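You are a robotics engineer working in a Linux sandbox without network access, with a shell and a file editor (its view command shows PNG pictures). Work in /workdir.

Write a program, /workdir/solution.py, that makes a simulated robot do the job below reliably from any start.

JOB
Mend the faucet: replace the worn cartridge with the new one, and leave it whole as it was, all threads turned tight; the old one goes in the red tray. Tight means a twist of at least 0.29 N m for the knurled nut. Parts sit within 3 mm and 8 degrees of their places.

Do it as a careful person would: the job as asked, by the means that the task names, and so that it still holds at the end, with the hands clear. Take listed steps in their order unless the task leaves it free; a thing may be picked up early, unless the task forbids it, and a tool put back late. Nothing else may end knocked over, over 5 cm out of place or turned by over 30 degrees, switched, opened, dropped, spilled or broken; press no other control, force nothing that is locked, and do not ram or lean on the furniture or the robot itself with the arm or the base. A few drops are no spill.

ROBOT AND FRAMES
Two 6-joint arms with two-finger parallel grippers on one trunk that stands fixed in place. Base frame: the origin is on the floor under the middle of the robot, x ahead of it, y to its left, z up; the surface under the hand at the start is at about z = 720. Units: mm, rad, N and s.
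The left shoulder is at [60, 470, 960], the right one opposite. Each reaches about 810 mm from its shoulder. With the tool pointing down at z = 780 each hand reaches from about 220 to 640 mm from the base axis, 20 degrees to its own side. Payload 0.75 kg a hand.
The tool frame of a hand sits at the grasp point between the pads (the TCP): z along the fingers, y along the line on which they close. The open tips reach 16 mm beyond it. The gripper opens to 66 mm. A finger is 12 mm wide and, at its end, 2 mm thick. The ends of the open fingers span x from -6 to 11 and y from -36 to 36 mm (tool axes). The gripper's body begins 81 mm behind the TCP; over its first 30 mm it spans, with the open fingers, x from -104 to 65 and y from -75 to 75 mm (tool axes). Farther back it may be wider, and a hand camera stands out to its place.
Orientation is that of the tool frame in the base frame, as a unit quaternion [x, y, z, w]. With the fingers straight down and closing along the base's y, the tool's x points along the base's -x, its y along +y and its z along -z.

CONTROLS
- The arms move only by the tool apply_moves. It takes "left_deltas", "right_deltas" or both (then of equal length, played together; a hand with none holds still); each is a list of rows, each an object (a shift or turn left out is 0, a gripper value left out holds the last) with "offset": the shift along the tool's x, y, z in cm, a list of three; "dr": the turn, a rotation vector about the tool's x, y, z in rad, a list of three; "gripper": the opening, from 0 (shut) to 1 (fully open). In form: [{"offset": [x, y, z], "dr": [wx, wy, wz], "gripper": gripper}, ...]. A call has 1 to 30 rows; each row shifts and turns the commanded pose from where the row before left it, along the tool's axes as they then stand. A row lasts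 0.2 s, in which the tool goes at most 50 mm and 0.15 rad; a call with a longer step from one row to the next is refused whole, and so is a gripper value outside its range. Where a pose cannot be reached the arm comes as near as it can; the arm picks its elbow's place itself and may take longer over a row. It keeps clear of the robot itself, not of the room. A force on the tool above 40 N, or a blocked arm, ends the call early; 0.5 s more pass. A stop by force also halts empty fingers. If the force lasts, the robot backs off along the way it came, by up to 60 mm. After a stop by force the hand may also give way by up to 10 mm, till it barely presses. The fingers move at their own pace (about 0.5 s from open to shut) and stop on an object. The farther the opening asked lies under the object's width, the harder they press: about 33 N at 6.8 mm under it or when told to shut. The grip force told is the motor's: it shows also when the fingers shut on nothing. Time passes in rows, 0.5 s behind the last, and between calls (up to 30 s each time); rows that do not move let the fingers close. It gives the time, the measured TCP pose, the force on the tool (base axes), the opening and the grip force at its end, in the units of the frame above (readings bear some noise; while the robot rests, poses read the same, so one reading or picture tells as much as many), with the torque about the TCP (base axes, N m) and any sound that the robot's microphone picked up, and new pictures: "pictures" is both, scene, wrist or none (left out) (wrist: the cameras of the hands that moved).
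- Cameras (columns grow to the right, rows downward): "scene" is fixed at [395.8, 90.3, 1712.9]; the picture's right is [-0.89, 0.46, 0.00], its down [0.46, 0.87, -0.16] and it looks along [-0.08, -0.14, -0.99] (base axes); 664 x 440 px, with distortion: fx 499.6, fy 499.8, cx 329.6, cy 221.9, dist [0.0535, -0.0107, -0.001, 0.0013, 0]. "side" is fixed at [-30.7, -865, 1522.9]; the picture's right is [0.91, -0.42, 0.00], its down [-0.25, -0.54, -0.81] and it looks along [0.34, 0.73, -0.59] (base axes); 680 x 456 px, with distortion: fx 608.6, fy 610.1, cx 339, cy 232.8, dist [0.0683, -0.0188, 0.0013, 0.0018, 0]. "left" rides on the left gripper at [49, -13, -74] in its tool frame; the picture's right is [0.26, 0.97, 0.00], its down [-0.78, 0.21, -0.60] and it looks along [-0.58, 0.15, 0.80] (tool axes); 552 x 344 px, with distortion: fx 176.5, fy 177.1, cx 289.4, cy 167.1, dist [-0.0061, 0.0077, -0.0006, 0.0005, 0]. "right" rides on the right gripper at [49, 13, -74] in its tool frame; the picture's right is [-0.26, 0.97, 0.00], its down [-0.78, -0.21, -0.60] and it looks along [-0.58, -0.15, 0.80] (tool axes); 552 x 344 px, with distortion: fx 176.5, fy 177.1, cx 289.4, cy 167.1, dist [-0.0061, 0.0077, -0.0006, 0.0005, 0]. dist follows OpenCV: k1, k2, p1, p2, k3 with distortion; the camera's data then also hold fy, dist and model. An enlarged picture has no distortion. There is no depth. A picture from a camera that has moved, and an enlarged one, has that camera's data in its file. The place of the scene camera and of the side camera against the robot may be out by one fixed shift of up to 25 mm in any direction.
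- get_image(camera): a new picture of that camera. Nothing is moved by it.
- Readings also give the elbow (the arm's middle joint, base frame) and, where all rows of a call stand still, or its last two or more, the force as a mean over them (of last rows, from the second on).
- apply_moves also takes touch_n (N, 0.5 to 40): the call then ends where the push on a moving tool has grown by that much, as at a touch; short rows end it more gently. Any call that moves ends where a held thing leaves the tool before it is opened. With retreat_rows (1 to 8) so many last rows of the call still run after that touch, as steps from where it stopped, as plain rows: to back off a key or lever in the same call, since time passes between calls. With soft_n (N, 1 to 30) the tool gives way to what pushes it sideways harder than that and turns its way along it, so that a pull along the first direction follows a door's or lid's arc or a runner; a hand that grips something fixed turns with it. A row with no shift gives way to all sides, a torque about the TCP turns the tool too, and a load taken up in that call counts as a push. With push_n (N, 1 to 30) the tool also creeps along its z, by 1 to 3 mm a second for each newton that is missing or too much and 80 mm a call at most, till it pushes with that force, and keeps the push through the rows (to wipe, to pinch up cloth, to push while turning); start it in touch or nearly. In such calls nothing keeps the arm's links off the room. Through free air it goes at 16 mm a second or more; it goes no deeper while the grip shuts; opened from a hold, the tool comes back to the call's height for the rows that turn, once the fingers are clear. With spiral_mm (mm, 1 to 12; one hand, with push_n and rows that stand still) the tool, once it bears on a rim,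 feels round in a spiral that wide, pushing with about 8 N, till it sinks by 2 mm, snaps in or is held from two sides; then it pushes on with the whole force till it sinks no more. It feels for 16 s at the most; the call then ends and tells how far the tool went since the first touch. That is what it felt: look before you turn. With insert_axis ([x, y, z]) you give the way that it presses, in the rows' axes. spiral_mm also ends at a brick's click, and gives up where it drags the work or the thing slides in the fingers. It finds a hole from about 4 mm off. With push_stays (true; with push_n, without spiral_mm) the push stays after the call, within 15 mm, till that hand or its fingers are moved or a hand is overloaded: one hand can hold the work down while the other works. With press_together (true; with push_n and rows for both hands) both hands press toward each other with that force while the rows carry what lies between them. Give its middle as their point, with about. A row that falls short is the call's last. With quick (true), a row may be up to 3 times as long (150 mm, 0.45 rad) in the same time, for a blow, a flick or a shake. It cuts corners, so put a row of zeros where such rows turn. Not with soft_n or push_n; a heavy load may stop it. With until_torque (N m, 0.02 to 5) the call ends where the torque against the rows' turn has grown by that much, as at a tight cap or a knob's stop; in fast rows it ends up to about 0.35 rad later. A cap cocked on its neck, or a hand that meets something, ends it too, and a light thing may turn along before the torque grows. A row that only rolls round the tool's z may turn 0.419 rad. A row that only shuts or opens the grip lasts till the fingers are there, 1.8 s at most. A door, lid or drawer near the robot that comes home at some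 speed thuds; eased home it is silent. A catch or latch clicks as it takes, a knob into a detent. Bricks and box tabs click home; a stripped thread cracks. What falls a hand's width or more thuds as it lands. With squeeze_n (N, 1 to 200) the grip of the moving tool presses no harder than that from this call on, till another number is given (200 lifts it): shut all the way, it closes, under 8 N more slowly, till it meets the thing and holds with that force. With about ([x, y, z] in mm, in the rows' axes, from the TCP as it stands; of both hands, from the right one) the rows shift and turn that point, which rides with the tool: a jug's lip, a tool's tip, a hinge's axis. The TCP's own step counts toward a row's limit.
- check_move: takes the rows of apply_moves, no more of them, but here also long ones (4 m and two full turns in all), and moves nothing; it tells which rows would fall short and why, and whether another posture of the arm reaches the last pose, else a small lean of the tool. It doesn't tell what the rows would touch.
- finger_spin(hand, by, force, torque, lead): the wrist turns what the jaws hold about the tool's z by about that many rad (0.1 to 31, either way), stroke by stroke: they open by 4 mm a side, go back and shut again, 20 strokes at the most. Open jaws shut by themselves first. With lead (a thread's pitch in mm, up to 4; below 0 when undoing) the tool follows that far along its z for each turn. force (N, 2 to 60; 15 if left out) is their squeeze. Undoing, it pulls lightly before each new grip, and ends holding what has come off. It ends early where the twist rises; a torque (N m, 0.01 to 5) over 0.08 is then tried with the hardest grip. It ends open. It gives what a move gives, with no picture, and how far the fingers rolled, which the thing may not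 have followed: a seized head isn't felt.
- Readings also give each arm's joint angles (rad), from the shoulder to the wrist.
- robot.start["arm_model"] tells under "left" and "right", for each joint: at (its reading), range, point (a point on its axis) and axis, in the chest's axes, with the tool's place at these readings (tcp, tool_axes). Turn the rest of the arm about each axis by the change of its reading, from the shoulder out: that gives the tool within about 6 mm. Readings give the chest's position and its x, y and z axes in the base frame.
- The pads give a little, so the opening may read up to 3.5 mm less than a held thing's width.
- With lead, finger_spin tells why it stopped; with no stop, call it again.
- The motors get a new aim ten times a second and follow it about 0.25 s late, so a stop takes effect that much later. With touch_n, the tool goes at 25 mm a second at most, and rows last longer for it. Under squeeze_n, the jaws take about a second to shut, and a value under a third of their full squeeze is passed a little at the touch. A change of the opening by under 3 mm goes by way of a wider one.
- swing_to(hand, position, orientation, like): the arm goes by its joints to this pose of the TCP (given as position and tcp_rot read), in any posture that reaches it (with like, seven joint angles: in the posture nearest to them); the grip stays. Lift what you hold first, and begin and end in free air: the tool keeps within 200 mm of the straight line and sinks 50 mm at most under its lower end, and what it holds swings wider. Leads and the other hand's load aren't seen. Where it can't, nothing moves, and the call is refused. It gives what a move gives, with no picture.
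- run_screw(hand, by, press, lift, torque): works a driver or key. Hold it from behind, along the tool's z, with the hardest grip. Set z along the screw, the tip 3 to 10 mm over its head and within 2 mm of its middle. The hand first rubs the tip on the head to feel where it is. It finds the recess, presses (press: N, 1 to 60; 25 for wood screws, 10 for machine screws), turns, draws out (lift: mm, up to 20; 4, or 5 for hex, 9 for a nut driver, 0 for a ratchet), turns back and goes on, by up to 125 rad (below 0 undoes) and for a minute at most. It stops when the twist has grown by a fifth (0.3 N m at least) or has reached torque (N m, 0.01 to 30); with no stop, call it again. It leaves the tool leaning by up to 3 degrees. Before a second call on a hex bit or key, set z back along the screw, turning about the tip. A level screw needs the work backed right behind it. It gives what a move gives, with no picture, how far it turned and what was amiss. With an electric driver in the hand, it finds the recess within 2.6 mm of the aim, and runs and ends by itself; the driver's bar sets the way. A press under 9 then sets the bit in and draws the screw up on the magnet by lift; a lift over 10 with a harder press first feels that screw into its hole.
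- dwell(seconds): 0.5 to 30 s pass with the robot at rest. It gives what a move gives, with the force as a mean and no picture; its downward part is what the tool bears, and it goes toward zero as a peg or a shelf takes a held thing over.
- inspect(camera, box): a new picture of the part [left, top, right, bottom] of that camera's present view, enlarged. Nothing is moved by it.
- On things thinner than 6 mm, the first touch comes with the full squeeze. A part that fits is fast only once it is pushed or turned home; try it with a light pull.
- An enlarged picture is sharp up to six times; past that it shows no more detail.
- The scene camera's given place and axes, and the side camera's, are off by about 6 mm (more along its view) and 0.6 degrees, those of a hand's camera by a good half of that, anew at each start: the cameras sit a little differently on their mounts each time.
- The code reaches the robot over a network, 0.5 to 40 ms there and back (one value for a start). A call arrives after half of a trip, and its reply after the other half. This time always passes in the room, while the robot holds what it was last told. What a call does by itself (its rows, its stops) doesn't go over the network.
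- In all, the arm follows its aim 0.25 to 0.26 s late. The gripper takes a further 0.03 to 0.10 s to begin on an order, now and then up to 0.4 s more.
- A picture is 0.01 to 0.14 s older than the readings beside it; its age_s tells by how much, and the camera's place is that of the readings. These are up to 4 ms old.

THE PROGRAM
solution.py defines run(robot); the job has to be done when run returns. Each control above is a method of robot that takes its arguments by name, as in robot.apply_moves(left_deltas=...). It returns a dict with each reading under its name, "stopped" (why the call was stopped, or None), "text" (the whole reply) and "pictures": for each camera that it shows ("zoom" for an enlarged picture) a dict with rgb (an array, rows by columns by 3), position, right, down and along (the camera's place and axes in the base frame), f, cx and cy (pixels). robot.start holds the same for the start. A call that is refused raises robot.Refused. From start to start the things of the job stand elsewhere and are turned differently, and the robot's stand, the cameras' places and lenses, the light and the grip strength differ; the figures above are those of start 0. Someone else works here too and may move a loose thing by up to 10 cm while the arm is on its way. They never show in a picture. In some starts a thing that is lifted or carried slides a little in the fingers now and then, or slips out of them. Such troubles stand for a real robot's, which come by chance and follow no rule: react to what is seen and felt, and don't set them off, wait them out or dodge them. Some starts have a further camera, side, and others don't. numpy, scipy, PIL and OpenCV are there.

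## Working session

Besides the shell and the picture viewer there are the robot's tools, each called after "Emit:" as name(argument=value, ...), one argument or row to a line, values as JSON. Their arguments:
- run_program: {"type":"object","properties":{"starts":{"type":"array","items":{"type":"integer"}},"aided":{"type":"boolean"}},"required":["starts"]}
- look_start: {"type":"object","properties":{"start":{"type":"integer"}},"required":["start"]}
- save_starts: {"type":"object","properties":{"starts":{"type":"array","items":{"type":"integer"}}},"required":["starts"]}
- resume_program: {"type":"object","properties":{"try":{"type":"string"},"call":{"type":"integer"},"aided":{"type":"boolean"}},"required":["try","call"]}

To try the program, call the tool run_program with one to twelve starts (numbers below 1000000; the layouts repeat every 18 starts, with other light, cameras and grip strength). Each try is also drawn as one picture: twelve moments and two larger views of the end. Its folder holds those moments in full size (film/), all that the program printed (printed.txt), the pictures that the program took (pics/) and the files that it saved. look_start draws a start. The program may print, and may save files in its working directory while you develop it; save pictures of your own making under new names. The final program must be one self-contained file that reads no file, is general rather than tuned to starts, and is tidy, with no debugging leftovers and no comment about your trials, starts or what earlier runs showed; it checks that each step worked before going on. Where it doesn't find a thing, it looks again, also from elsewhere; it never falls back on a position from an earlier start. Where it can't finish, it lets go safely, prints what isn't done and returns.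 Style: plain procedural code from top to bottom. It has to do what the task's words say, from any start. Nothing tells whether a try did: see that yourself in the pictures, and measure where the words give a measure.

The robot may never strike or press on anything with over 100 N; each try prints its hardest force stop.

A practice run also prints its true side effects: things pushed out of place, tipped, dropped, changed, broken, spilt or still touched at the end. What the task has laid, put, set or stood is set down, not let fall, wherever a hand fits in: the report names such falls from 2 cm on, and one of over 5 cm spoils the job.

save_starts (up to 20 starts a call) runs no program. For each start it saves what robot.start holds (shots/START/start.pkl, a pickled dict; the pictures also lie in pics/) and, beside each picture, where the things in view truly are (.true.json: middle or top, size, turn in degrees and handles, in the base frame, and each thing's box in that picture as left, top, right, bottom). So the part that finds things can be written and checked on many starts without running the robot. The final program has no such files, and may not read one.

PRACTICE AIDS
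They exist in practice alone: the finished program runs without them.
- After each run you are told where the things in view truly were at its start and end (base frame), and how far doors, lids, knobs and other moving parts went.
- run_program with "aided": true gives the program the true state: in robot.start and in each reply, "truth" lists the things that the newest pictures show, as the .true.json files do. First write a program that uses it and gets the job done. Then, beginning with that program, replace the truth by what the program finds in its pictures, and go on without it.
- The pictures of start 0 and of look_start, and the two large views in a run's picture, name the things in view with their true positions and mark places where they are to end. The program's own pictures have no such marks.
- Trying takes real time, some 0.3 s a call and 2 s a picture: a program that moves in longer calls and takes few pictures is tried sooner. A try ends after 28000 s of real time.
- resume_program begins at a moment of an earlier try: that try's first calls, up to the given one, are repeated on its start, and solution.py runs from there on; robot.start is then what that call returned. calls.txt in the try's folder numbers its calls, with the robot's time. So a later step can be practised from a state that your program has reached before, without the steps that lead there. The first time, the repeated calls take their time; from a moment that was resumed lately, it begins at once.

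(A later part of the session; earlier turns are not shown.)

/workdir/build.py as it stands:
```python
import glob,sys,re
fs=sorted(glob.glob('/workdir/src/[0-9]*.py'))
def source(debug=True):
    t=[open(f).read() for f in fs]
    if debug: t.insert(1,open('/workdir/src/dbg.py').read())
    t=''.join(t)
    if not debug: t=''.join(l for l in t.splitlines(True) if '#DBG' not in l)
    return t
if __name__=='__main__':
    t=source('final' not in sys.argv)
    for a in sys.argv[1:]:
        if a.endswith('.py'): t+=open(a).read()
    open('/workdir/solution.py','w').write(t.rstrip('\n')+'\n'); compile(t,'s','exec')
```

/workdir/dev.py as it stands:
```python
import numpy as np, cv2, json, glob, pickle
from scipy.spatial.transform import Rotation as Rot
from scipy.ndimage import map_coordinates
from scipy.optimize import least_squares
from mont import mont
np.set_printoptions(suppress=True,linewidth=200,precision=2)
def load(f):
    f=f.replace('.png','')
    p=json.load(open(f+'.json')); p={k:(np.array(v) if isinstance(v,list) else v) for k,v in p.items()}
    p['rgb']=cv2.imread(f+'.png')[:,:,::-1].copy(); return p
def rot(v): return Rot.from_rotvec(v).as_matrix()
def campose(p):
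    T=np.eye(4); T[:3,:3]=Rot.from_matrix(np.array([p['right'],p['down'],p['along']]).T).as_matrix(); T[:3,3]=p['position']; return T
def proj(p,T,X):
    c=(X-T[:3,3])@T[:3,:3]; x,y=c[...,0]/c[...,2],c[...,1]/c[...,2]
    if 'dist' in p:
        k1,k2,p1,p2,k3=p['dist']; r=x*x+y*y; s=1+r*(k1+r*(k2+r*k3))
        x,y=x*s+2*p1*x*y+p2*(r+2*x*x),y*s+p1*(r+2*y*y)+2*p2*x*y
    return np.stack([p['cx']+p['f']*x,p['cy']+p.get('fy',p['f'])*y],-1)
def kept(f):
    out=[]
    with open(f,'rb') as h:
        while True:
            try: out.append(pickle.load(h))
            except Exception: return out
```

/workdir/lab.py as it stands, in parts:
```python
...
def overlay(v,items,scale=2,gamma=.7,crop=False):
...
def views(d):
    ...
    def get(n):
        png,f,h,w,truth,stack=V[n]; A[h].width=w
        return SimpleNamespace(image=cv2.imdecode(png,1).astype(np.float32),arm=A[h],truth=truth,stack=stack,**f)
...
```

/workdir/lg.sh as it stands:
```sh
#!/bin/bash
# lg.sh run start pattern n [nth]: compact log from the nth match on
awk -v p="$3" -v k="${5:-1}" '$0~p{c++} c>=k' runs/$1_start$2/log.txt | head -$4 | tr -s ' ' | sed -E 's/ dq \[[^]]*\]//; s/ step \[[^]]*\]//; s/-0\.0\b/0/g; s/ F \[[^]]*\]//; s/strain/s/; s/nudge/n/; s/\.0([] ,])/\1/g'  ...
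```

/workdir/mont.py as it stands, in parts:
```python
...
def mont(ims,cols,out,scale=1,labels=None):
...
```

Emit:
run_program(
  starts=[1,2,3,8,11,16,17,22,25,30,32,33],
  aided=true,
)

```text
start 1: the program ran to its end; ended at 466 s after 371 calls; force stops 0; side effects: mx worn is still touched; picture: runs/024_start1/film.png
truly, at the start (base frame, mm): new cartridge middle [285.0, -169.0, 758.0], turned 55.0 degrees; faucet handle middle [445.0, -2.0, 862.0], turned -90.0 degrees; dome cover middle [445.0, -36.0, 826.0], turned -90.0 degrees; scrap top [348.0, 283.0, 724.0], turned -117.0 degrees; spare faucet middle [445.0, 20.0, 770.0], turned -90.0 degrees; red tray middle [348.0, 283.0, 728.0], turned -117.0 degrees
truly, at the end (base frame, mm): new cartridge middle [285.0, -169.0, 758.0], turned 55.0 degrees; pressure ring middle [505.0, -422.0, 726.0], turned -131.0 degrees; faucet handle middle [377.0, -229.0, 737.0], turned -91.0 degrees; knurled nut middle [295.0, -339.0, 734.0], turned -50.0 degrees; dome cover middle [406.0, -369.0, 739.0], turned -124.0 degrees; worn cartridge middle [443.0, -37.0, 824.0], turned -90.0 degrees; scrap top [348.0, 283.0, 724.0], turned -117.0 degrees; spare faucet middle [445.0, 20.0, 770.0], turned -90.0 degrees; white tray middle [549.0, -262.0, 728.0], turned -79.0 degrees; faucet leaflet middle [726.0, 77.0, 853.0], turned -103.0 degrees; red tray middle [348.0, 283.0, 728.0], turned -117.0 degrees
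truly, parts that move: green welcome box left inner wall turns from 90 (shut) to 0 (open) degrees: 0 at the start, 0 to 0 on the way, 0 at the end; green welcome box left wall top turns from 90 (shut) to 0 (open) degrees: 0 at the start, 0 to 0 on the way, 0 at the end; green welcome box left outer wall turns from 90 (shut) to 0 (open) degrees: -0 at the start, -0 to -0 on the way, -0 at the end; green welcome box left back ear turns from 90 (shut) to 0 (open) degrees: 0 at the start, 0 to 0 on the way, 0 at the end; green welcome box left lid wing turns from 90 (shut) to 0 (open) degrees: 0 at the start, 0 to 0 on the way, 0 at the end; green welcome box left front ear turns from 90 (shut) to 0 (open) degrees: -0 at the start, -0 to -0 on the way, -0 at the end
not done: the fingers missed the worn cartridge

start 2: the program ran to its end; ended at 734 s after 618 calls; force stops 0; side effects: none; picture: runs/024_start2/film.png
truly, at the start (base frame, mm): new cartridge middle [513.0, -166.0, 758.0], turned -83.0 degrees; faucet handle middle [395.0, -2.0, 862.0], turned -90.0 degrees; dome cover middle [395.0, -36.0, 826.0], turned -90.0 degrees; scrap top [483.0, 345.0, 724.0], turned -52.0 degrees; spare faucet middle [395.0, 20.0, 770.0], turned -90.0 degrees; red tray middle [483.0, 345.0, 728.0], turned -52.0 degrees; white tray middle [333.0, -288.0, 728.0], turned -73.0 degrees
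truly, at the end (base frame, mm): new cartridge middle [393.0, -37.0, 824.0], turned -91.0 degrees; pressure ring middle [394.0, -37.0, 828.0], turned -84.0 degrees; faucet handle middle [508.0, -297.0, 737.0], turned -89.0 degrees; knurled nut middle [278.0, -107.0, 734.0], turned -23.0 degrees; dome cover middle [447.0, -421.0, 739.0], turned -130.0 degrees; worn cartridge middle [481.0, 343.0, 762.0], turned -90.0 degrees; scrap top [483.0, 345.0, 724.0], turned -52.0 degrees; white tray middle [333.0, -288.0, 728.0], turned -73.0 degrees; spare faucet middle [395.0, 19.0, 770.0], turned -90.0 degrees; red tray middle [483.0, 345.0, 728.0], turned -52.0 degrees; faucet leaflet middle [700.0, -40.0, 853.0], turned -85.0 degrees; side rail middle [390.0, 611.0, 742.0], turned 0.0 degrees
truly, parts that move: green welcome box left inner wall turns from 90 (shut) to 0 (open) degrees: 0 at the start, 0 to 0 on the way, 0 at the end; green welcome box left lid wing turns from 90 (shut) to 0 (open) degrees: 0 at the start, 0 to 0 on the way, 0 at the end; green welcome box left wall top turns from 90 (shut) to 0 (open) degrees: 0 at the start, 0 to 0 on the way, 0 at the end; green welcome box left back ear turns from 90 (shut) to 0 (open) degrees: 0 at the start, 0 to 0 on the way, 0 at the end; green welcome box left outer wall turns from 90 (shut) to 0 (open) degrees: -0 at the start, -0 to -0 on the way, -0 at the end; green welcome box left front ear turns from 90 (shut) to 0 (open) degrees: -0 at the start, -0 to -0 on the way, -0 at the end; green welcome box back wall turns from 90 (shut) to 0 (open) degrees: -0 at the start, -0 to -0 on the way, -0 at the end
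not done: the nut is no longer where it was

start 3: the program ran to its end; ended at 1094 s after 912 calls; force stops 0; side effects: none; picture: runs/024_start3/film.png
truly, at the start (base frame, mm): new cartridge middle [284.0, -101.0, 758.0], turned 93.0 degrees; faucet handle middle [395.0, -52.0, 862.0], turned -90.0 degrees; dome cover middle [395.0, -86.0, 826.0], turned -90.0 degrees; scrap top [383.0, 197.0, 724.0], turned -82.0 degrees; red tray middle [383.0, 197.0, 728.0], turned -82.0 degrees; spare faucet middle [395.0, -30.0, 770.0], turned -90.0 degrees; faucet leaflet middle [605.0, 20.0, 853.0], turned -94.0 degrees; white tray middle [444.0, -307.0, 728.0], turned -89.0 degrees
truly, at the end (base frame, mm): new cartridge middle [394.0, -86.0, 824.0], turned -91.0 degrees; faucet handle middle [395.0, -52.0, 862.0], turned -91.0 degrees; dome cover middle [395.0, -86.0, 826.0], turned -90.0 degrees; worn cartridge middle [379.0, 194.0, 762.0], turned -92.0 degrees; scrap top [383.0, 196.0, 724.0], turned -82.0 degrees; white tray middle [444.0, -307.0, 728.0], turned -89.0 degrees; red tray middle [383.0, 196.0, 728.0], turned -82.0 degrees; side rail middle [390.0, 561.0, 742.0], turned 0.0 degrees; spare faucet middle [395.0, -31.0, 770.0], turned -90.0 degrees; side rail middle [390.0, 615.0, 742.0], turned 0.0 degrees
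truly, parts that move: green welcome box left inner wall turns from 90 (shut) to 0 (open) degrees: 0 at the start, 0 to 0 on the way, 0 at the end; green welcome box left wall top turns from 90 (shut) to 0 (open) degrees: 0 at the start, 0 to 0 on the way, 0 at the end; green welcome box left outer wall turns from 90 (shut) to 0 (open) degrees: -0 at the start, -0 to -0 on the way, -0 at the end; green welcome box left back ear turns from 90 (shut) to 0 (open) degrees: 0 at the start, 0 to 0 on the way, 0 at the end; green welcome box left front ear turns from 90 (shut) to 0 (open) degrees: -0 at the start, -0 to -0 on the way, -0 at the end; green welcome box left lid wing turns from 90 (shut) to 0 (open) degrees: 0 at the start, 0 to 0 on the way, 0 at the end; green welcome box tuck flap turns from 90 (shut) to 0 (open) degrees: -0 at the start, -0 to -0 on the way, -0 at the end; green welcome box lid turns from 90 (shut) to 0 (open) degrees: -0 at the start, -0 to -0 on the way, -0 at the end
done

start 8: the program ran to its end; ended at 706 s after 579 calls; force stops 0; side effects: mx ring is still touched; picture: runs/024_start8/film.png
truly, at the start (base frame, mm): new cartridge middle [287.0, -191.0, 758.0], turned -69.0 degrees; faucet handle middle [395.0, -102.0, 862.0], turned -90.0 degrees; dome cover middle [395.0, -136.0, 826.0], turned -90.0 degrees; scrap top [326.0, 256.0, 724.0], turned -110.0 degrees; spare faucet middle [395.0, -80.0, 770.0], turned -90.0 degrees; white tray middle [360.0, -346.0, 728.0], turned -59.0 degrees; red tray middle [326.0, 256.0, 728.0], turned -110.0 degrees
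truly, at the end (base frame, mm): new cartridge middle [393.0, -137.0, 824.0], turned -91.0 degrees; pressure ring middle [478.0, -283.0, 726.0], turned -133.0 degrees; faucet handle middle [526.0, -419.0, 737.0], turned -90.0 degrees; dome cover middle [427.0, -497.0, 739.0], turned -140.0 degrees; worn cartridge middle [320.0, 260.0, 762.0], turned -91.0 degrees; scrap top [326.0, 255.0, 724.0], turned -110.0 degrees; white tray middle [360.0, -346.0, 728.0], turned -59.0 degrees; spare faucet middle [395.0, -82.0, 770.0], turned -91.0 degrees; faucet leaflet middle [664.0, -62.0, 853.0], turned -107.0 degrees; red tray middle [326.0, 255.0, 728.0], turned -110.0 degrees; side rail middle [390.0, 511.0, 742.0], turned 0.0 degrees; side rail middle [390.0, 565.0, 742.0], turned 0.0 degrees
truly, parts that move: green welcome box left inner wall turns from 90 (shut) to 0 (open) degrees: 0 at the start, 0 to 0 on the way, 0 at the end; green welcome box left lid wing turns from 90 (shut) to 0 (open) degrees: 0 at the start, 0 to 0 on the way, 0 at the end; green welcome box left back ear turns from 90 (shut) to 0 (open) degrees: 0 at the start, 0 to 0 on the way, 0 at the end; green welcome box left wall top turns from 90 (shut) to 0 (open) degrees: 0 at the start, 0 to 0 on the way, 0 at the end; green welcome box left outer wall turns from 90 (shut) to 0 (open) degrees: -0 at the start, -0 to -0 on the way, -0 at the end; green welcome box left front ear turns from 90 (shut) to 0 (open) degrees: -0 at the start, -0 to -0 on the way, -0 at the end
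not done: the fingers missed the ring

start 11: the program ran to its end; ended at 966 s after 803 calls; force stops 0; side effects: none; picture: runs/024_start11/film.png
truly, at the start (base frame, mm): new cartridge middle [556.0, -273.0, 758.0], turned 89.0 degrees; faucet handle middle [495.0, -52.0, 862.0], turned -90.0 degrees; dome cover middle [495.0, -86.0, 826.0], turned -90.0 degrees; scrap top [517.0, 275.0, 724.0], turned -84.0 degrees; spare faucet middle [495.0, -30.0, 770.0], turned -90.0 degrees; white tray middle [402.0, -368.0, 728.0], turned -80.0 degrees; red tray middle [517.0, 275.0, 728.0], turned -84.0 degrees
truly, at the end (base frame, mm): new cartridge middle [494.0, -86.0, 824.0], turned -92.0 degrees; faucet handle middle [330.0, -129.0, 737.0], turned -93.0 degrees; knurled nut middle [495.0, -86.0, 824.0], turned -38.0 degrees; dome cover middle [562.0, -519.0, 739.0], turned -138.0 degrees; worn cartridge middle [517.0, 278.0, 762.0], turned -91.0 degrees; scrap top [517.0, 275.0, 724.0], turned -84.0 degrees; tea packet middle [480.0, -640.0, 731.0], turned -82.0 degrees; chocolate packet middle [590.0, -660.0, 728.0], turned -95.0 degrees; white tray middle [402.0, -368.0, 728.0], turned -80.0 degrees; green welcome box left lid wing middle [548.0, -821.0, 721.0], turned to 0.0 degrees (shut 90.0, open 0.0); red tray middle [517.0, 275.0, 728.0], turned -84.0 degrees; side rail middle [490.0, 561.0, 742.0], turned 0.0 degrees; green welcome box lid middle [547.0, -930.0, 721.0], turned to -0.0 degrees (shut 90.0, open 0.0); spare faucet middle [495.0, -31.0, 770.0], turned -90.0 degrees
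truly, parts that move: green welcome box left inner wall turns from 90 (shut) to 0 (open) degrees: 0 at the start, 0 to 0 on the way, 0 at the end; green welcome box left wall top turns from 90 (shut) to 0 (open) degrees: 0 at the start, 0 to 0 on the way, 0 at the end; green welcome box left back ear turns from 90 (shut) to 0 (open) degrees: 0 at the start, 0 to 0 on the way, 0 at the end; green welcome box left lid wing turns from 90 (shut) to 0 (open) degrees: 0 at the start, 0 to 0 on the way, 0 at the end; green welcome box left outer wall turns from 90 (shut) to 0 (open) degrees: -0 at the start, -0 to -0 on the way, -0 at the end; green welcome box left front ear turns from 90 (shut) to 0 (open) degrees: -0 at the start, -0 to -0 on the way, -0 at the end; green welcome box lid turns from 90 (shut) to 0 (open) degrees: -0 at the start, -0 to -0 on the way, -0 at the end; green welcome box back wall turns from 90 (shut) to 0 (open) degrees: -0 at the start, -0 to -0 on the way, -0 at the end
not done: the dome is no longer where it was

start 16: the program ran to its end; ended at 1071 s after 868 calls; force stops 1, the hardest at 40 N; side effects: none; picture: runs/024_start16/film.png
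truly, at the start (base frame, mm): new cartridge middle [450.0, -254.0, 762.0], turned -77.0 degrees; faucet handle middle [445.0, 48.0, 862.0], turned -90.0 degrees; dome cover middle [445.0, 14.0, 826.0], turned -90.0 degrees; scrap top [311.0, 305.0, 724.0], turned -96.0 degrees; spare faucet middle [445.0, 70.0, 770.0], turned -90.0 degrees; white tray middle [451.0, -254.0, 728.0], turned -77.0 degrees; red tray middle [311.0, 305.0, 728.0], turned -96.0 degrees; faucet leaflet middle [666.0, -18.0, 853.0], turned -93.0 degrees
truly, at the end (base frame, mm): new cartridge middle [444.0, 14.0, 824.0], turned -91.0 degrees; faucet handle middle [446.0, 48.0, 862.0], turned -91.0 degrees; dome cover middle [445.0, 14.0, 826.0], turned -92.0 degrees; worn cartridge middle [309.0, 302.0, 762.0], turned -90.0 degrees; scrap top [311.0, 305.0, 724.0], turned -96.0 degrees; red tray middle [311.0, 305.0, 728.0], turned -96.0 degrees; white tray middle [451.0, -254.0, 728.0], turned -77.0 degrees; tea packet middle [430.0, -540.0, 731.0], turned -82.0 degrees
truly, parts that move: green welcome box left inner wall turns from 90 (shut) to 0 (open) degrees: 0 at the start, 0 to 0 on the way, 0 at the end; green welcome box left wall top turns from 90 (shut) to 0 (open) degrees: 0 at the start, 0 to 0 on the way, 0 at the end
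done

start 17: the program ran to its end; ended at 1043 s after 882 calls; force stops 0; side effects: none; picture: runs/024_start17/film.png
truly, at the start (base frame, mm): new cartridge middle [467.0, -249.0, 758.0], turned 162.0 degrees; faucet handle middle [395.0, -102.0, 862.0], turned -90.0 degrees; dome cover middle [395.0, -136.0, 826.0], turned -90.0 degrees; scrap top [369.0, 240.0, 724.0], turned -87.0 degrees; white tray middle [421.0, -379.0, 728.0], turned -80.0 degrees; spare faucet middle [395.0, -80.0, 770.0], turned -90.0 degrees; red tray middle [369.0, 240.0, 728.0], turned -87.0 degrees; faucet leaflet middle [651.0, -36.0, 853.0], turned -77.0 degrees
truly, at the end (base frame, mm): new cartridge middle [394.0, -136.0, 824.0], turned -90.0 degrees; faucet handle middle [395.0, -102.0, 862.0], turned -90.0 degrees; dome cover middle [395.0, -136.0, 826.0], turned -89.0 degrees; worn cartridge middle [366.0, 244.0, 762.0], turned -89.0 degrees; scrap top [369.0, 240.0, 724.0], turned -87.0 degrees; red tray middle [369.0, 240.0, 728.0], turned -87.0 degrees; white tray middle [421.0, -379.0, 728.0], turned -80.0 degrees; spare faucet middle [395.0, -81.0, 770.0], turned -90.0 degrees; side rail middle [390.0, 511.0, 742.0], turned 0.0 degrees; side rail middle [390.0, 565.0, 742.0], turned 0.0 degrees
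truly, parts that move: green welcome box left inner wall turns from 90 (shut) to 0 (open) degrees: 0 at the start, 0 to 0 on the way, 0 at the end; green welcome box left wall top turns from 90 (shut) to 0 (open) degrees: 0 at the start, 0 to 0 on the way, 0 at the end; green welcome box left outer wall turns from 90 (shut) to 0 (open) degrees: -0 at the start, -0 to -0 on the way, -0 at the end; green welcome box left back ear turns from 90 (shut) to 0 (open) degrees: 0 at the start, 0 to 0 on the way, 0 at the end; green welcome box left front ear turns from 90 (shut) to 0 (open) degrees: -0 at the start, -0 to -0 on the way, -0 at the end; green welcome box left lid wing turns from 90 (shut) to 0 (open) degrees: 0 at the start, 0 to 0 on the way, 0 at the end
done

start 22: the program ran to its end; ended at 1053 s after 905 calls; force stops 1, the hardest at 40 N; side effects: none; picture: runs/024_start22/film.png
truly, at the start (base frame, mm): new cartridge middle [386.0, -237.0, 758.0], turned -1.0 degrees; faucet handle middle [445.0, -52.0, 862.0], turned -90.0 degrees; dome cover middle [445.0, -86.0, 826.0], turned -90.0 degrees; scrap top [315.0, 272.0, 724.0], turned -86.0 degrees; spare faucet middle [445.0, -30.0, 770.0], turned -90.0 degrees; white tray middle [537.0, -348.0, 728.0], turned -113.0 degrees; red tray middle [315.0, 272.0, 728.0], turned -86.0 degrees; faucet leaflet middle [651.0, 71.0, 853.0], turned -90.0 degrees
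truly, at the end (base frame, mm): new cartridge middle [444.0, -86.0, 824.0], turned -91.0 degrees; faucet handle middle [446.0, -52.0, 862.0], turned -91.0 degrees; dome cover middle [445.0, -86.0, 826.0], turned -89.0 degrees; worn cartridge middle [311.0, 270.0, 762.0], turned -92.0 degrees; scrap top [315.0, 272.0, 724.0], turned -86.0 degrees; red tray middle [315.0, 272.0, 728.0], turned -86.0 degrees; white tray middle [537.0, -348.0, 728.0], turned -113.0 degrees; side rail middle [440.0, 561.0, 742.0], turned 0.0 degrees; spare faucet middle [445.0, -31.0, 770.0], turned -90.0 degrees; side rail middle [440.0, 615.0, 742.0], turned 0.0 degrees
truly, parts that move: green welcome box left inner wall turns from 90 (shut) to 0 (open) degrees: 0 at the start, 0 to 0 on the way, 0 at the end; green welcome box left wall top turns from 90 (shut) to 0 (open) degrees: 0 at the start, 0 to 0 on the way, 0 at the end; green welcome box left outer wall turns from 90 (shut) to 0 (open) degrees: -0 at the start, -0 to -0 on the way, -0 at the end; green welcome box left back ear turns from 90 (shut) to 0 (open) degrees: 0 at the start, 0 to 0 on the way, 0 at the end; green welcome box left front ear turns from 90 (shut) to 0 (open) degrees: -0 at the start, -0 to -0 on the way, -0 at the end; green welcome box left lid wing turns from 90 (shut) to 0 (open) degrees: 0 at the start, 0 to 0 on the way, 0 at the end
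done

start 25: the program ran to its end; ended at 1065 s after 874 calls; force stops 0; side effects: none; picture: runs/024_start25/film.png
truly, at the start (base frame, mm): new cartridge middle [276.0, -201.0, 758.0], turned -55.0 degrees; faucet handle middle [395.0, -2.0, 862.0], turned -90.0 degrees; dome cover middle [395.0, -36.0, 826.0], turned -90.0 degrees; scrap top [346.0, 300.0, 724.0], turned -97.0 degrees; spare faucet middle [395.0, 20.0, 770.0], turned -90.0 degrees; red tray middle [346.0, 300.0, 728.0], turned -97.0 degrees; white tray middle [485.0, -327.0, 728.0], turned -56.0 degrees; faucet leaflet middle [705.0, 42.0, 853.0], turned -94.0 degrees
truly, at the end (base frame, mm): new cartridge middle [394.0, -35.0, 824.0], turned -92.0 degrees; faucet handle middle [397.0, -2.0, 862.0], turned -92.0 degrees; dome cover middle [395.0, -36.0, 826.0], turned -86.0 degrees; worn cartridge middle [343.0, 297.0, 762.0], turned -90.0 degrees; scrap top [346.0, 300.0, 724.0], turned -97.0 degrees; red tray middle [346.0, 300.0, 728.0], turned -97.0 degrees; white tray middle [485.0, -327.0, 728.0], turned -56.0 degrees; tea packet middle [380.0, -590.0, 731.0], turned -82.0 degrees; side rail middle [390.0, 611.0, 742.0], turned 0.0 degrees; spare faucet middle [395.0, 20.0, 770.0], turned -90.0 degrees
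truly, parts that move: green welcome box left inner wall turns from 90 (shut) to 0 (open) degrees: 0 at the start, 0 to 0 on the way, 0 at the end; green welcome box left wall top turns from 90 (shut) to 0 (open) degrees: 0 at the start, 0 to 0 on the way, 0 at the end; green welcome box left outer wall turns from 90 (shut) to 0 (open) degrees: -0 at the start, -0 to -0 on the way, -0 at the end; green welcome box left back ear turns from 90 (shut) to 0 (open) degrees: 0 at the start, 0 to 0 on the way, 0 at the end; green welcome box left front ear turns from 90 (shut) to 0 (open) degrees: -0 at the start, -0 to -0 on the way, -0 at the end; green welcome box left lid wing turns from 90 (shut) to 0 (open) degrees: 0 at the start, 0 to 0 on the way, 0 at the end; green welcome box back wall turns from 90 (shut) to 0 (open) degrees: -0 at the start, -0 to -0 on the way, -0 at the end
done

start 30: the program ran to its end; ended at 1094 s after 922 calls; force stops 0; side effects: none; picture: runs/024_start30/film.png
truly, at the start (base frame, mm): new cartridge middle [293.0, -103.0, 758.0], turned 161.0 degrees; faucet handle middle [445.0, 98.0, 862.0], turned -90.0 degrees; dome cover middle [445.0, 64.0, 826.0], turned -90.0 degrees; scrap top [486.0, 369.0, 724.0], turned -86.0 degrees; white tray middle [472.0, -179.0, 728.0], turned -87.0 degrees; spare faucet middle [445.0, 120.0, 770.0], turned -90.0 degrees
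truly, at the end (base frame, mm): new cartridge middle [444.0, 64.0, 824.0], turned -91.0 degrees; faucet handle middle [447.0, 98.0, 862.0], turned -91.0 degrees; dome cover middle [445.0, 64.0, 826.0], turned -93.0 degrees; worn cartridge middle [484.0, 367.0, 762.0], turned -91.0 degrees; scrap top [487.0, 369.0, 724.0], turned -86.0 degrees; red tray middle [487.0, 369.0, 728.0], turned -86.0 degrees; tea packet middle [430.0, -490.0, 731.0], turned -82.0 degrees; white tray middle [472.0, -179.0, 728.0], turned -87.0 degrees; spare faucet middle [445.0, 119.0, 770.0], turned -90.0 degrees; green welcome box left inner wall middle [326.0, -587.0, 721.0], turned to 0.0 degrees (shut 90.0, open 0.0); chocolate packet middle [540.0, -510.0, 728.0], turned -95.0 degrees
truly, parts that move: green welcome box left inner wall turns from 90 (shut) to 0 (open) degrees: 0 at the start, 0 to 0 on the way, 0 at the end
done

start 32: the program ran to its end; ended at 1033 s after 885 calls; force stops 0; side effects: none; picture: runs/024_start32/film.png
truly, at the start (base frame, mm): new cartridge middle [336.0, -223.0, 758.0], turned 16.0 degrees; faucet handle middle [395.0, -52.0, 862.0], turned -90.0 degrees; dome cover middle [395.0, -86.0, 826.0], turned -90.0 degrees; scrap top [316.0, 200.0, 724.0], turned -94.0 degrees; red tray middle [316.0, 200.0, 728.0], turned -94.0 degrees; spare faucet middle [395.0, -30.0, 770.0], turned -90.0 degrees; white tray middle [437.0, -386.0, 728.0], turned -89.0 degrees; faucet leaflet middle [697.0, -29.0, 853.0], turned -87.0 degrees
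truly, at the end (base frame, mm): new cartridge middle [393.0, -86.0, 824.0], turned -92.0 degrees; faucet handle middle [396.0, -53.0, 863.0], turned -92.0 degrees; dome cover middle [395.0, -87.0, 826.0], turned -92.0 degrees; worn cartridge middle [315.0, 199.0, 762.0], turned -90.0 degrees; scrap top [316.0, 200.0, 724.0], turned -94.0 degrees; white tray middle [437.0, -386.0, 728.0], turned -89.0 degrees; red tray middle [316.0, 200.0, 728.0], turned -94.0 degrees; side rail middle [390.0, 561.0, 742.0], turned 0.0 degrees; spare faucet middle [395.0, -31.0, 770.0], turned -90.0 degrees
truly, parts that move: green welcome box left inner wall turns from 90 (shut) to 0 (open) degrees: 0 at the start, 0 to 0 on the way, 0 at the end; green welcome box left wall top turns from 90 (shut) to 0 (open) degrees: 0 at the start, 0 to 0 on the way, 0 at the end; green welcome box left outer wall turns from 90 (shut) to 0 (open) degrees: -0 at the start, -0 to -0 on the way, -0 at the end; green welcome box left back ear turns from 90 (shut) to 0 (open) degrees: 0 at the start, 0 to 0 on the way, 0 at the end; green welcome box left front ear turns from 90 (shut) to 0 (open) degrees: -0 at the start, -0 to -0 on the way, -0 at the end; green welcome box left lid wing turns from 90 (shut) to 0 (open) degrees: 0 at the start, 0 to 0 on the way, 0 at the end; green welcome box back wall turns from 90 (shut) to 0 (open) degrees: -0 at the start, -0 to -0 on the way, -0 at the end; green welcome box lid turns from 90 (shut) to 0 (open) degrees: -0 at the start, -0 to -0 on the way, -0 at the end
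done

start 33: the program ran to its end; ended at 1024 s after 876 calls; force stops 0; side effects: none; picture: runs/024_start33/film.png
truly, at the start (base frame, mm): new cartridge middle [307.0, -203.0, 758.0], turned -90.0 degrees; faucet handle middle [445.0, -52.0, 862.0], turned -90.0 degrees; dome cover middle [445.0, -86.0, 826.0], turned -90.0 degrees; scrap top [347.0, 288.0, 724.0], turned -88.0 degrees; spare faucet middle [445.0, -30.0, 770.0], turned -90.0 degrees; white tray middle [527.0, -336.0, 728.0], turned -53.0 degrees; red tray middle [347.0, 288.0, 728.0], turned -88.0 degrees
truly, at the end (base frame, mm): new cartridge middle [442.0, -89.0, 824.0], turned -92.0 degrees; faucet handle middle [445.0, -55.0, 862.0], turned -92.0 degrees; dome cover middle [443.0, -89.0, 826.0], turned -91.0 degrees; worn cartridge middle [344.0, 285.0, 762.0], turned -91.0 degrees; scrap top [347.0, 288.0, 724.0], turned -88.0 degrees; red tray middle [347.0, 288.0, 728.0], turned -88.0 degrees; white tray middle [527.0, -336.0, 728.0], turned -53.0 degrees; side rail middle [440.0, 561.0, 742.0], turned 0.0 degrees; spare faucet middle [445.0, -33.0, 770.0], turned -91.0 degrees
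truly, parts that move: green welcome box left inner wall turns from 90 (shut) to 0 (open) degrees: 0 at the start, 0 to 0 on the way, 0 at the end; green welcome box left wall top turns from 90 (shut) to 0 (open) degrees: 0 at the start, 0 to 0 on the way, 0 at the end; green welcome box left outer wall turns from 90 (shut) to 0 (open) degrees: -0 at the start, -0 to -0 on the way, -0 at the end; green welcome box left back ear turns from 90 (shut) to 0 (open) degrees: 0 at the start, 0 to 0 on the way, 0 at the end; green welcome box left lid wing turns from 90 (shut) to 0 (open) degrees: 0 at the start, 0 to 0 on the way, 0 at the end; green welcome box left front ear turns from 90 (shut) to 0 (open) degrees: -0 at the start, -0 to -0 on the way, -0 at the end
done
```

```bash
cd /workdir && cat > tl.sh <<'EOF'
#!/bin/bash
# tl.sh run start pattern n [nth]: compact log before the nth match
awk -v p="$3" -v k="${5:-1}" '{print} $0~p{c++; if(c>=k) exit}' runs/$1_start$2/log.txt | tail -$4 | tr -s ' ' | sed -E 's/ dq \[[^]]*\]//; s/ step \[[^]]*\]//; s/-0\.0\b/0/g; s/ F \[[^]]*\]//; s/strain/s/; s/\.0([] ,])/\1/g; s/\{.stops so.*//' | awk '/^ nudge/{n=$0;next} /^ \./{print $0 n; n=""; next} {print}' | cut -c1-190
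EOF
chmod +x tl.sh; sed -i "s/; s\/nudge\/n\///; s/s\/strain\/s\//s\/strain\/s\/; s\/\\\\{.stops so.*\/\//" lg.sh; for s in 1 2 8 11; do echo "## $s"; ./tl.sh 024 $s Traceback 22 | grep -v '^ \. .*nudge' | tail -9; done
```

```text
## 1
 crept [0 -0.9 -0.3 0.1 -0.2 0] s 0.0
 see 60 faucet q 0.9 [438.8 -32.4 720 -0.2 0 0.7] TRUE [445, 20, 770] -90 0 [720, 820]
 see 60 worn cartridge q 0.78 [443.7 -33.7 780.4 0 0 6.5] TRUE [444, -36, 824] -90 0 [786, 862]
 ON worn cartridge [5.1 -1.3 60.4 0.2 0 5.8]
 crept [-0.3 0.5 1.1 0.5 -0.5 -0.1] s 0.0
 settled [-0.3 0.5 -0.4 0.5 -0.5 -0.1] 0
 . 465.6 r 1 [444.3 -32.8 852.6] lag [4 13 7 4 -6 1] -0.05 w 22.4 32.7 
Traceback (most recent call last):
## 2
 travel [-0.1 1.2 0.7 0.3 -0.2 -0.3]
 set_aim 722.9 [2 4 14 -4 1 1] 
 . 726 r 13 [286.4 -152.8 783.6] lag [0 -2 4 -4 -1 2] -0.05 w 65.9 0.1 
 travel [-0.2 1.1 -0.2 -0.1 0.1 0.4]
 see 96 nut q 0.9 [285.4 -153.7 720.8 0 0 -0.3] TRUE [287, -158, 734] -33 0 [720, 748]
 settled [1.3 -0.3 -19.8 -0.1 0.2 0.3] 0
 crept [1 1.5 1.6 -0.5 0.2 -0.1] s 0.0
 see 97 nut q 0.2 [281.9 -157.1 726.2 0 0 6.4] TRUE [278, -107, 734] -23 0 [720, 748]
Traceback (most recent call last):
## 8
 crept [-0.7 0.3 0.7 -0.3 0.7 -0.1] s 0.0
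 see 88 ring q 0.81 [467.2 -272 716.8 0.1 0 2.4] TRUE [466, -270, 726] -110 0 [720, 732]
 crept [1.7 1.5 0.4 0 0 0] s 0.0
 settled [-0.6 -0.3 -0.7 -0.2 0.8 0] 2
 . 706.1 r 1 [469.9 -270 738.6] lag [0 8 6 -2 3 0] 0.05 w 0 23.4 
Traceback (most recent call last):
## 11
 see 110 dome q 0.78 [530.4 -499.2 721.8 0.3 0.2 6] TRUE [531, -502, 739] -138 0 [720, 759]
== pick_up right dome 960.0
 . 961.7 r 5 [531.5 -499.7 918] lag [-4 46 -4 -2 8 2] 0 w 66 0 
 travel [1 0.5 4 -0.1 -0.4 0]
 set_aim 962.4 [-4 46 -3 -2 8 2] 
 . 965.5 r 13 [532.9 -498 787.5] lag [-2 5 -4 1 5 -3] 0.02 w 66 0.1 
 travel [-0.4 -1.3 1.5 -0.1 0 -0.3]
 see 111 dome q 0.28 [536.3 -499.2 725.5 -0.1 0 2] TRUE [559, -517, 739] -138 0 [720, 759]
Traceback (most recent call last):
```

```bash
cd /workdir && grep -E "see (58|59|60) " runs/024_start1/log.txt | cut -c1-150; cat > ov.py <<'EOF'
from lab import *
import sys
# ov.py run start:view,view ...   overlay of the fits made in these views
ims=[];L=[]
for a in sys.argv[2:]:
    s,ns=a.split(':'); d=f'runs/{sys.argv[1]}_start{s}'; V,get=views(d); F=kept(d+'/fits.pkl')
    for n in map(int,ns.split(',')):
        f=[x for x in F if x[0]==n]; im=overlay(get(n),[x[2] for x in f],scale=1); ims.append(cv2.resize(im,(720,round(720*im.shape[0]/im.shape[1])))); L.append(f'{s}:{n} '+' '.join(f'{x[1][:4]} {x[2].quality:.2f}' for x in f))
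mont(ims,2 if len(ims)<5 else 3,'v/a.png',1 if len(ims)<5 else .72,L)
EOF
python3 ov.py 024 1:59,60 2:97 8:88; ./tl.sh 024 8 Traceback 16
```

```text
    see 58 faucet q 0.92 [439.3 -32.6 719.7 -0.0 -0.0 0.4] TRUE [445.0, 20.0, 770.0] -90.0 0 [720.0, 820.0]
    see 58 worn cartridge q 0.74 [439.5 -32.7 787.2 -0.1 -0.1 0.8] TRUE [444.0, -36.0, 824.0] -90.0 0 [786.0, 862.0]
    see 59 faucet q 0.91 [438.8 -32.2 720.1 -0.1 -0.0 0.6] TRUE [445.0, 20.0, 770.0] -90.0 0 [720.0, 820.0]
    see 59 worn cartridge q 0.83 [439.3 -32.1 785.3 -0.0 -0.1 0.7] TRUE [444.0, -36.0, 824.0] -90.0 0 [786.0, 862.0]
    see 60 faucet q 0.9 [438.8 -32.4 720.0 -0.2 -0.0 0.7] TRUE [445.0, 20.0, 770.0] -90.0 0 [720.0, 820.0]
    see 60 worn cartridge q 0.78 [443.7 -33.7 780.4 0.0 -0.0 6.5] TRUE [444.0, -36.0, 824.0] -90.0 0 [786.0, 862.0]
 . 701.5 r 1 [470.3 -271.5 744.6] lag [0 3 7 -1 -6 -2] -0.04 w 55.9 0.1  nudge [-1.9 -0.4 -1 -0.5 1 0] rise -1.43 s 0.0
 crept [-0.7 0.3 0.7 -0.3 0.7 -0.1] s 0.0
 see 88 ring q 0.81 [467.2 -272 716.8 0.1 0 2.4] TRUE [466, -270, 726] -110 0 [720, 732]
 . 702.7 r 2 [469.3 -271.9 742.9] lag [-1 2 8 1 -4 -4] -0.01 w 55.9 0  nudge [-0.5 0.5 -5.5 -0.4 0.7 0] rise -2 s 0.0
 . 703.6 r 2 [467.8 -272.4 739] lag [-2 6 8 2 2 -5] 0.02 w 55.9 0.2  nudge [0.2 1 -3.5 -0.2 0.4 0] rise -2 s 0.0
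 crept [1.7 1.5 0.4 0 0 0] s 0.0
 . 704.4 r 1 [468.2 -272.1 739] lag [-3 6 8 2 7 -6] 0.04 w 55.9 0.1  nudge [1.7 1.5 -1.1 0 0 0] rise 0 s 0.0
 . 705.1 r 1 [470.1 -270.6 738.5] lag [-1 7 7 -3 2 0] -0.02 w 55.9 0.1  nudge [1.3 1.3 -1.1 -0.1 0.1 0] rise 0 s 0.0
 settled [-0.6 -0.3 -0.7 -0.2 0.8 0] 2
 . 706.1 r 1 [469.9 -270 738.6] lag [0 8 6 -2 3 0] 0.05 w 0 23.4 
Traceback (most recent call last):
```

View /workdir/v/a.png

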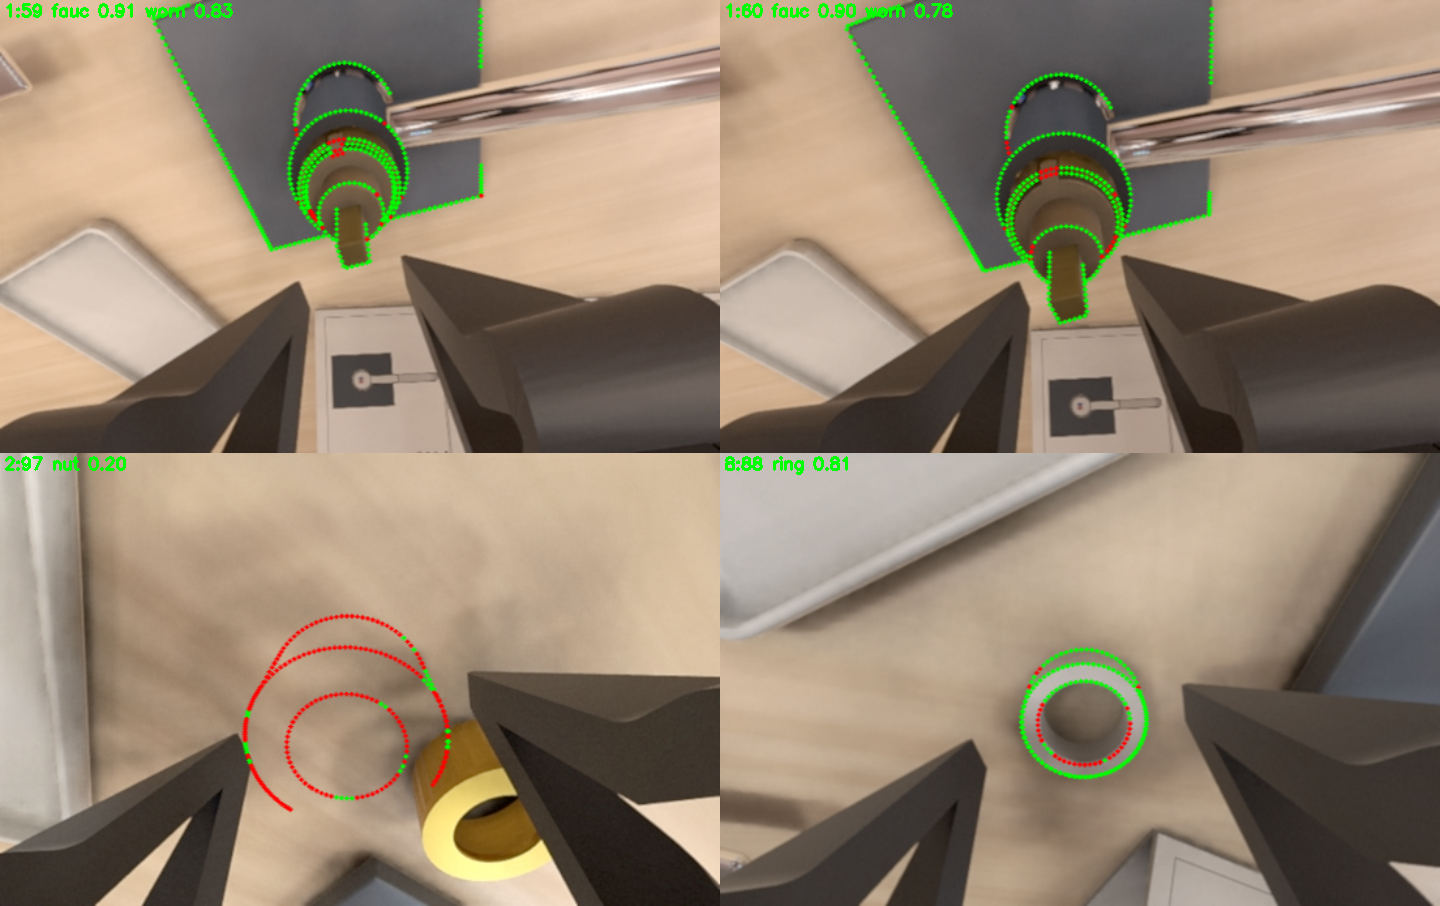

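```bash
cd /workdir && ls runs/024_start8/film | tail -5; tail -4 runs/024_start8/calls.txt | cut -c1-200; grep -h -A14 "pick_up .* ring" runs/024_start*/log.txt >/dev/null; for s in 2 3 8 11 16 17 22 25 30 32 33; do awk '/pick_up .* ring/{c++} c==2' runs/024_start$s/log.txt | awk '/see .* ring/{a=$0} / w (0|3[0-9])\.[0-9] [23][0-9]/{print a; print $0; exit}' | tr -s ' ' | sed -E 's/ dq.* w / w /' | tr '\n' ' ' | cut -c1-170; echo; done
```

```text
07_296s.png
08_412s.png
09_507s.png
10_664s.png
11_706s.png
576 703.6 s apply_moves
577 704.4 s apply_moves
578 705.1 s apply_moves
579 706.1 s apply_moves
 see 89 ring q 0.83 [340.5 -449.4 720.8 0.0 0.0 -11.8] TRUE [340.0, -451.0, 726.0] -134.0 0 [720.0, 732.0]  . 668.0 r 1 [343.6 -448.9 742.9] w 33.5 33.1  

 see 93 ring q 0.88 [530.8 -526.9 718.2 0.1 -0.1 -1.0] TRUE [526.0, -533.0, 726.0] -147.0 0 [720.0, 732.0]  . 726.4 r 1 [533.9 -527.2 740.4] w 33.5 32.8  

 see 88 ring q 0.81 [467.2 -272.0 716.8 0.1 -0.0 2.4] TRUE [466.0, -270.0, 726.0] -110.0 0 [720.0, 732.0]  . 706.1 r 1 [469.9 -270.0 738.6] w 0.0 23.4  

 see 91 ring q 0.83 [289.2 -246.7 720.7 0.1 -0.0 -1.3] TRUE [294.0, -250.0, 726.0] -86.0 0 [720.0, 732.0]  . 740.5 r 1 [290.5 -245.0 743.0] w 33.5 33.3  

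 see 88 ring q 0.86 [534.8 462.4 721.4 0.1 -0.1 -6.6] TRUE [531.0, 469.0, 726.0] -40.0 0 [720.0, 732.0]  . 678.9 l 1 [534.8 462.2 742.2] w 33.7 32.7  

 see 91 ring q 0.82 [404.8 -586.0 720.0 0.0 0.0 -7.7] TRUE [397.0, -585.0, 726.0] -154.0 0 [720.0, 732.0]  . 694.7 r 1 [407.7 -586.6 739.6] w 33.4 33.2  

 see 87 ring q 0.87 [449.0 -468.0 720.0 0.1 -0.0 -5.3] TRUE [442.0, -475.0, 726.0] -135.0 0 [720.0, 732.0]  . 662.2 r 1 [451.6 -468.3 742.0] w 33.6 32.9  

 see 89 ring q 0.81 [288.7 -129.2 720.0 0.0 0.0 0.7] TRUE [286.0, -132.0, 726.0] -77.0 0 [720.0, 732.0]  . 668.8 r 1 [289.6 -126.7 742.1] w 33.4 32.9  

 see 100 ring q 0.84 [549.5 522.7 718.4 0.1 0.0 -2.8] TRUE [551.0, 518.0, 726.0] -40.0 0 [720.0, 732.0]  . 730.4 l 1 [551.9 523.5 738.0] w 33.4 33.4  

 see 87 ring q 0.85 [454.1 -541.5 718.6 0.1 0.1 -3.5] TRUE [456.0, -540.0, 726.0] -151.0 0 [720.0, 732.0]  . 669.1 r 1 [457.6 -541.8 741.8] w 33.6 33.6  

 see 87 ring q 0.86 [422.9 -243.9 720.1 0.1 0.1 -0.9] TRUE [422.0, -249.0, 726.0] -106.0 0 [720.0, 732.0]  . 656.7 r 1 [424.9 -241.2 740.9] w 33.5 33.0  
```

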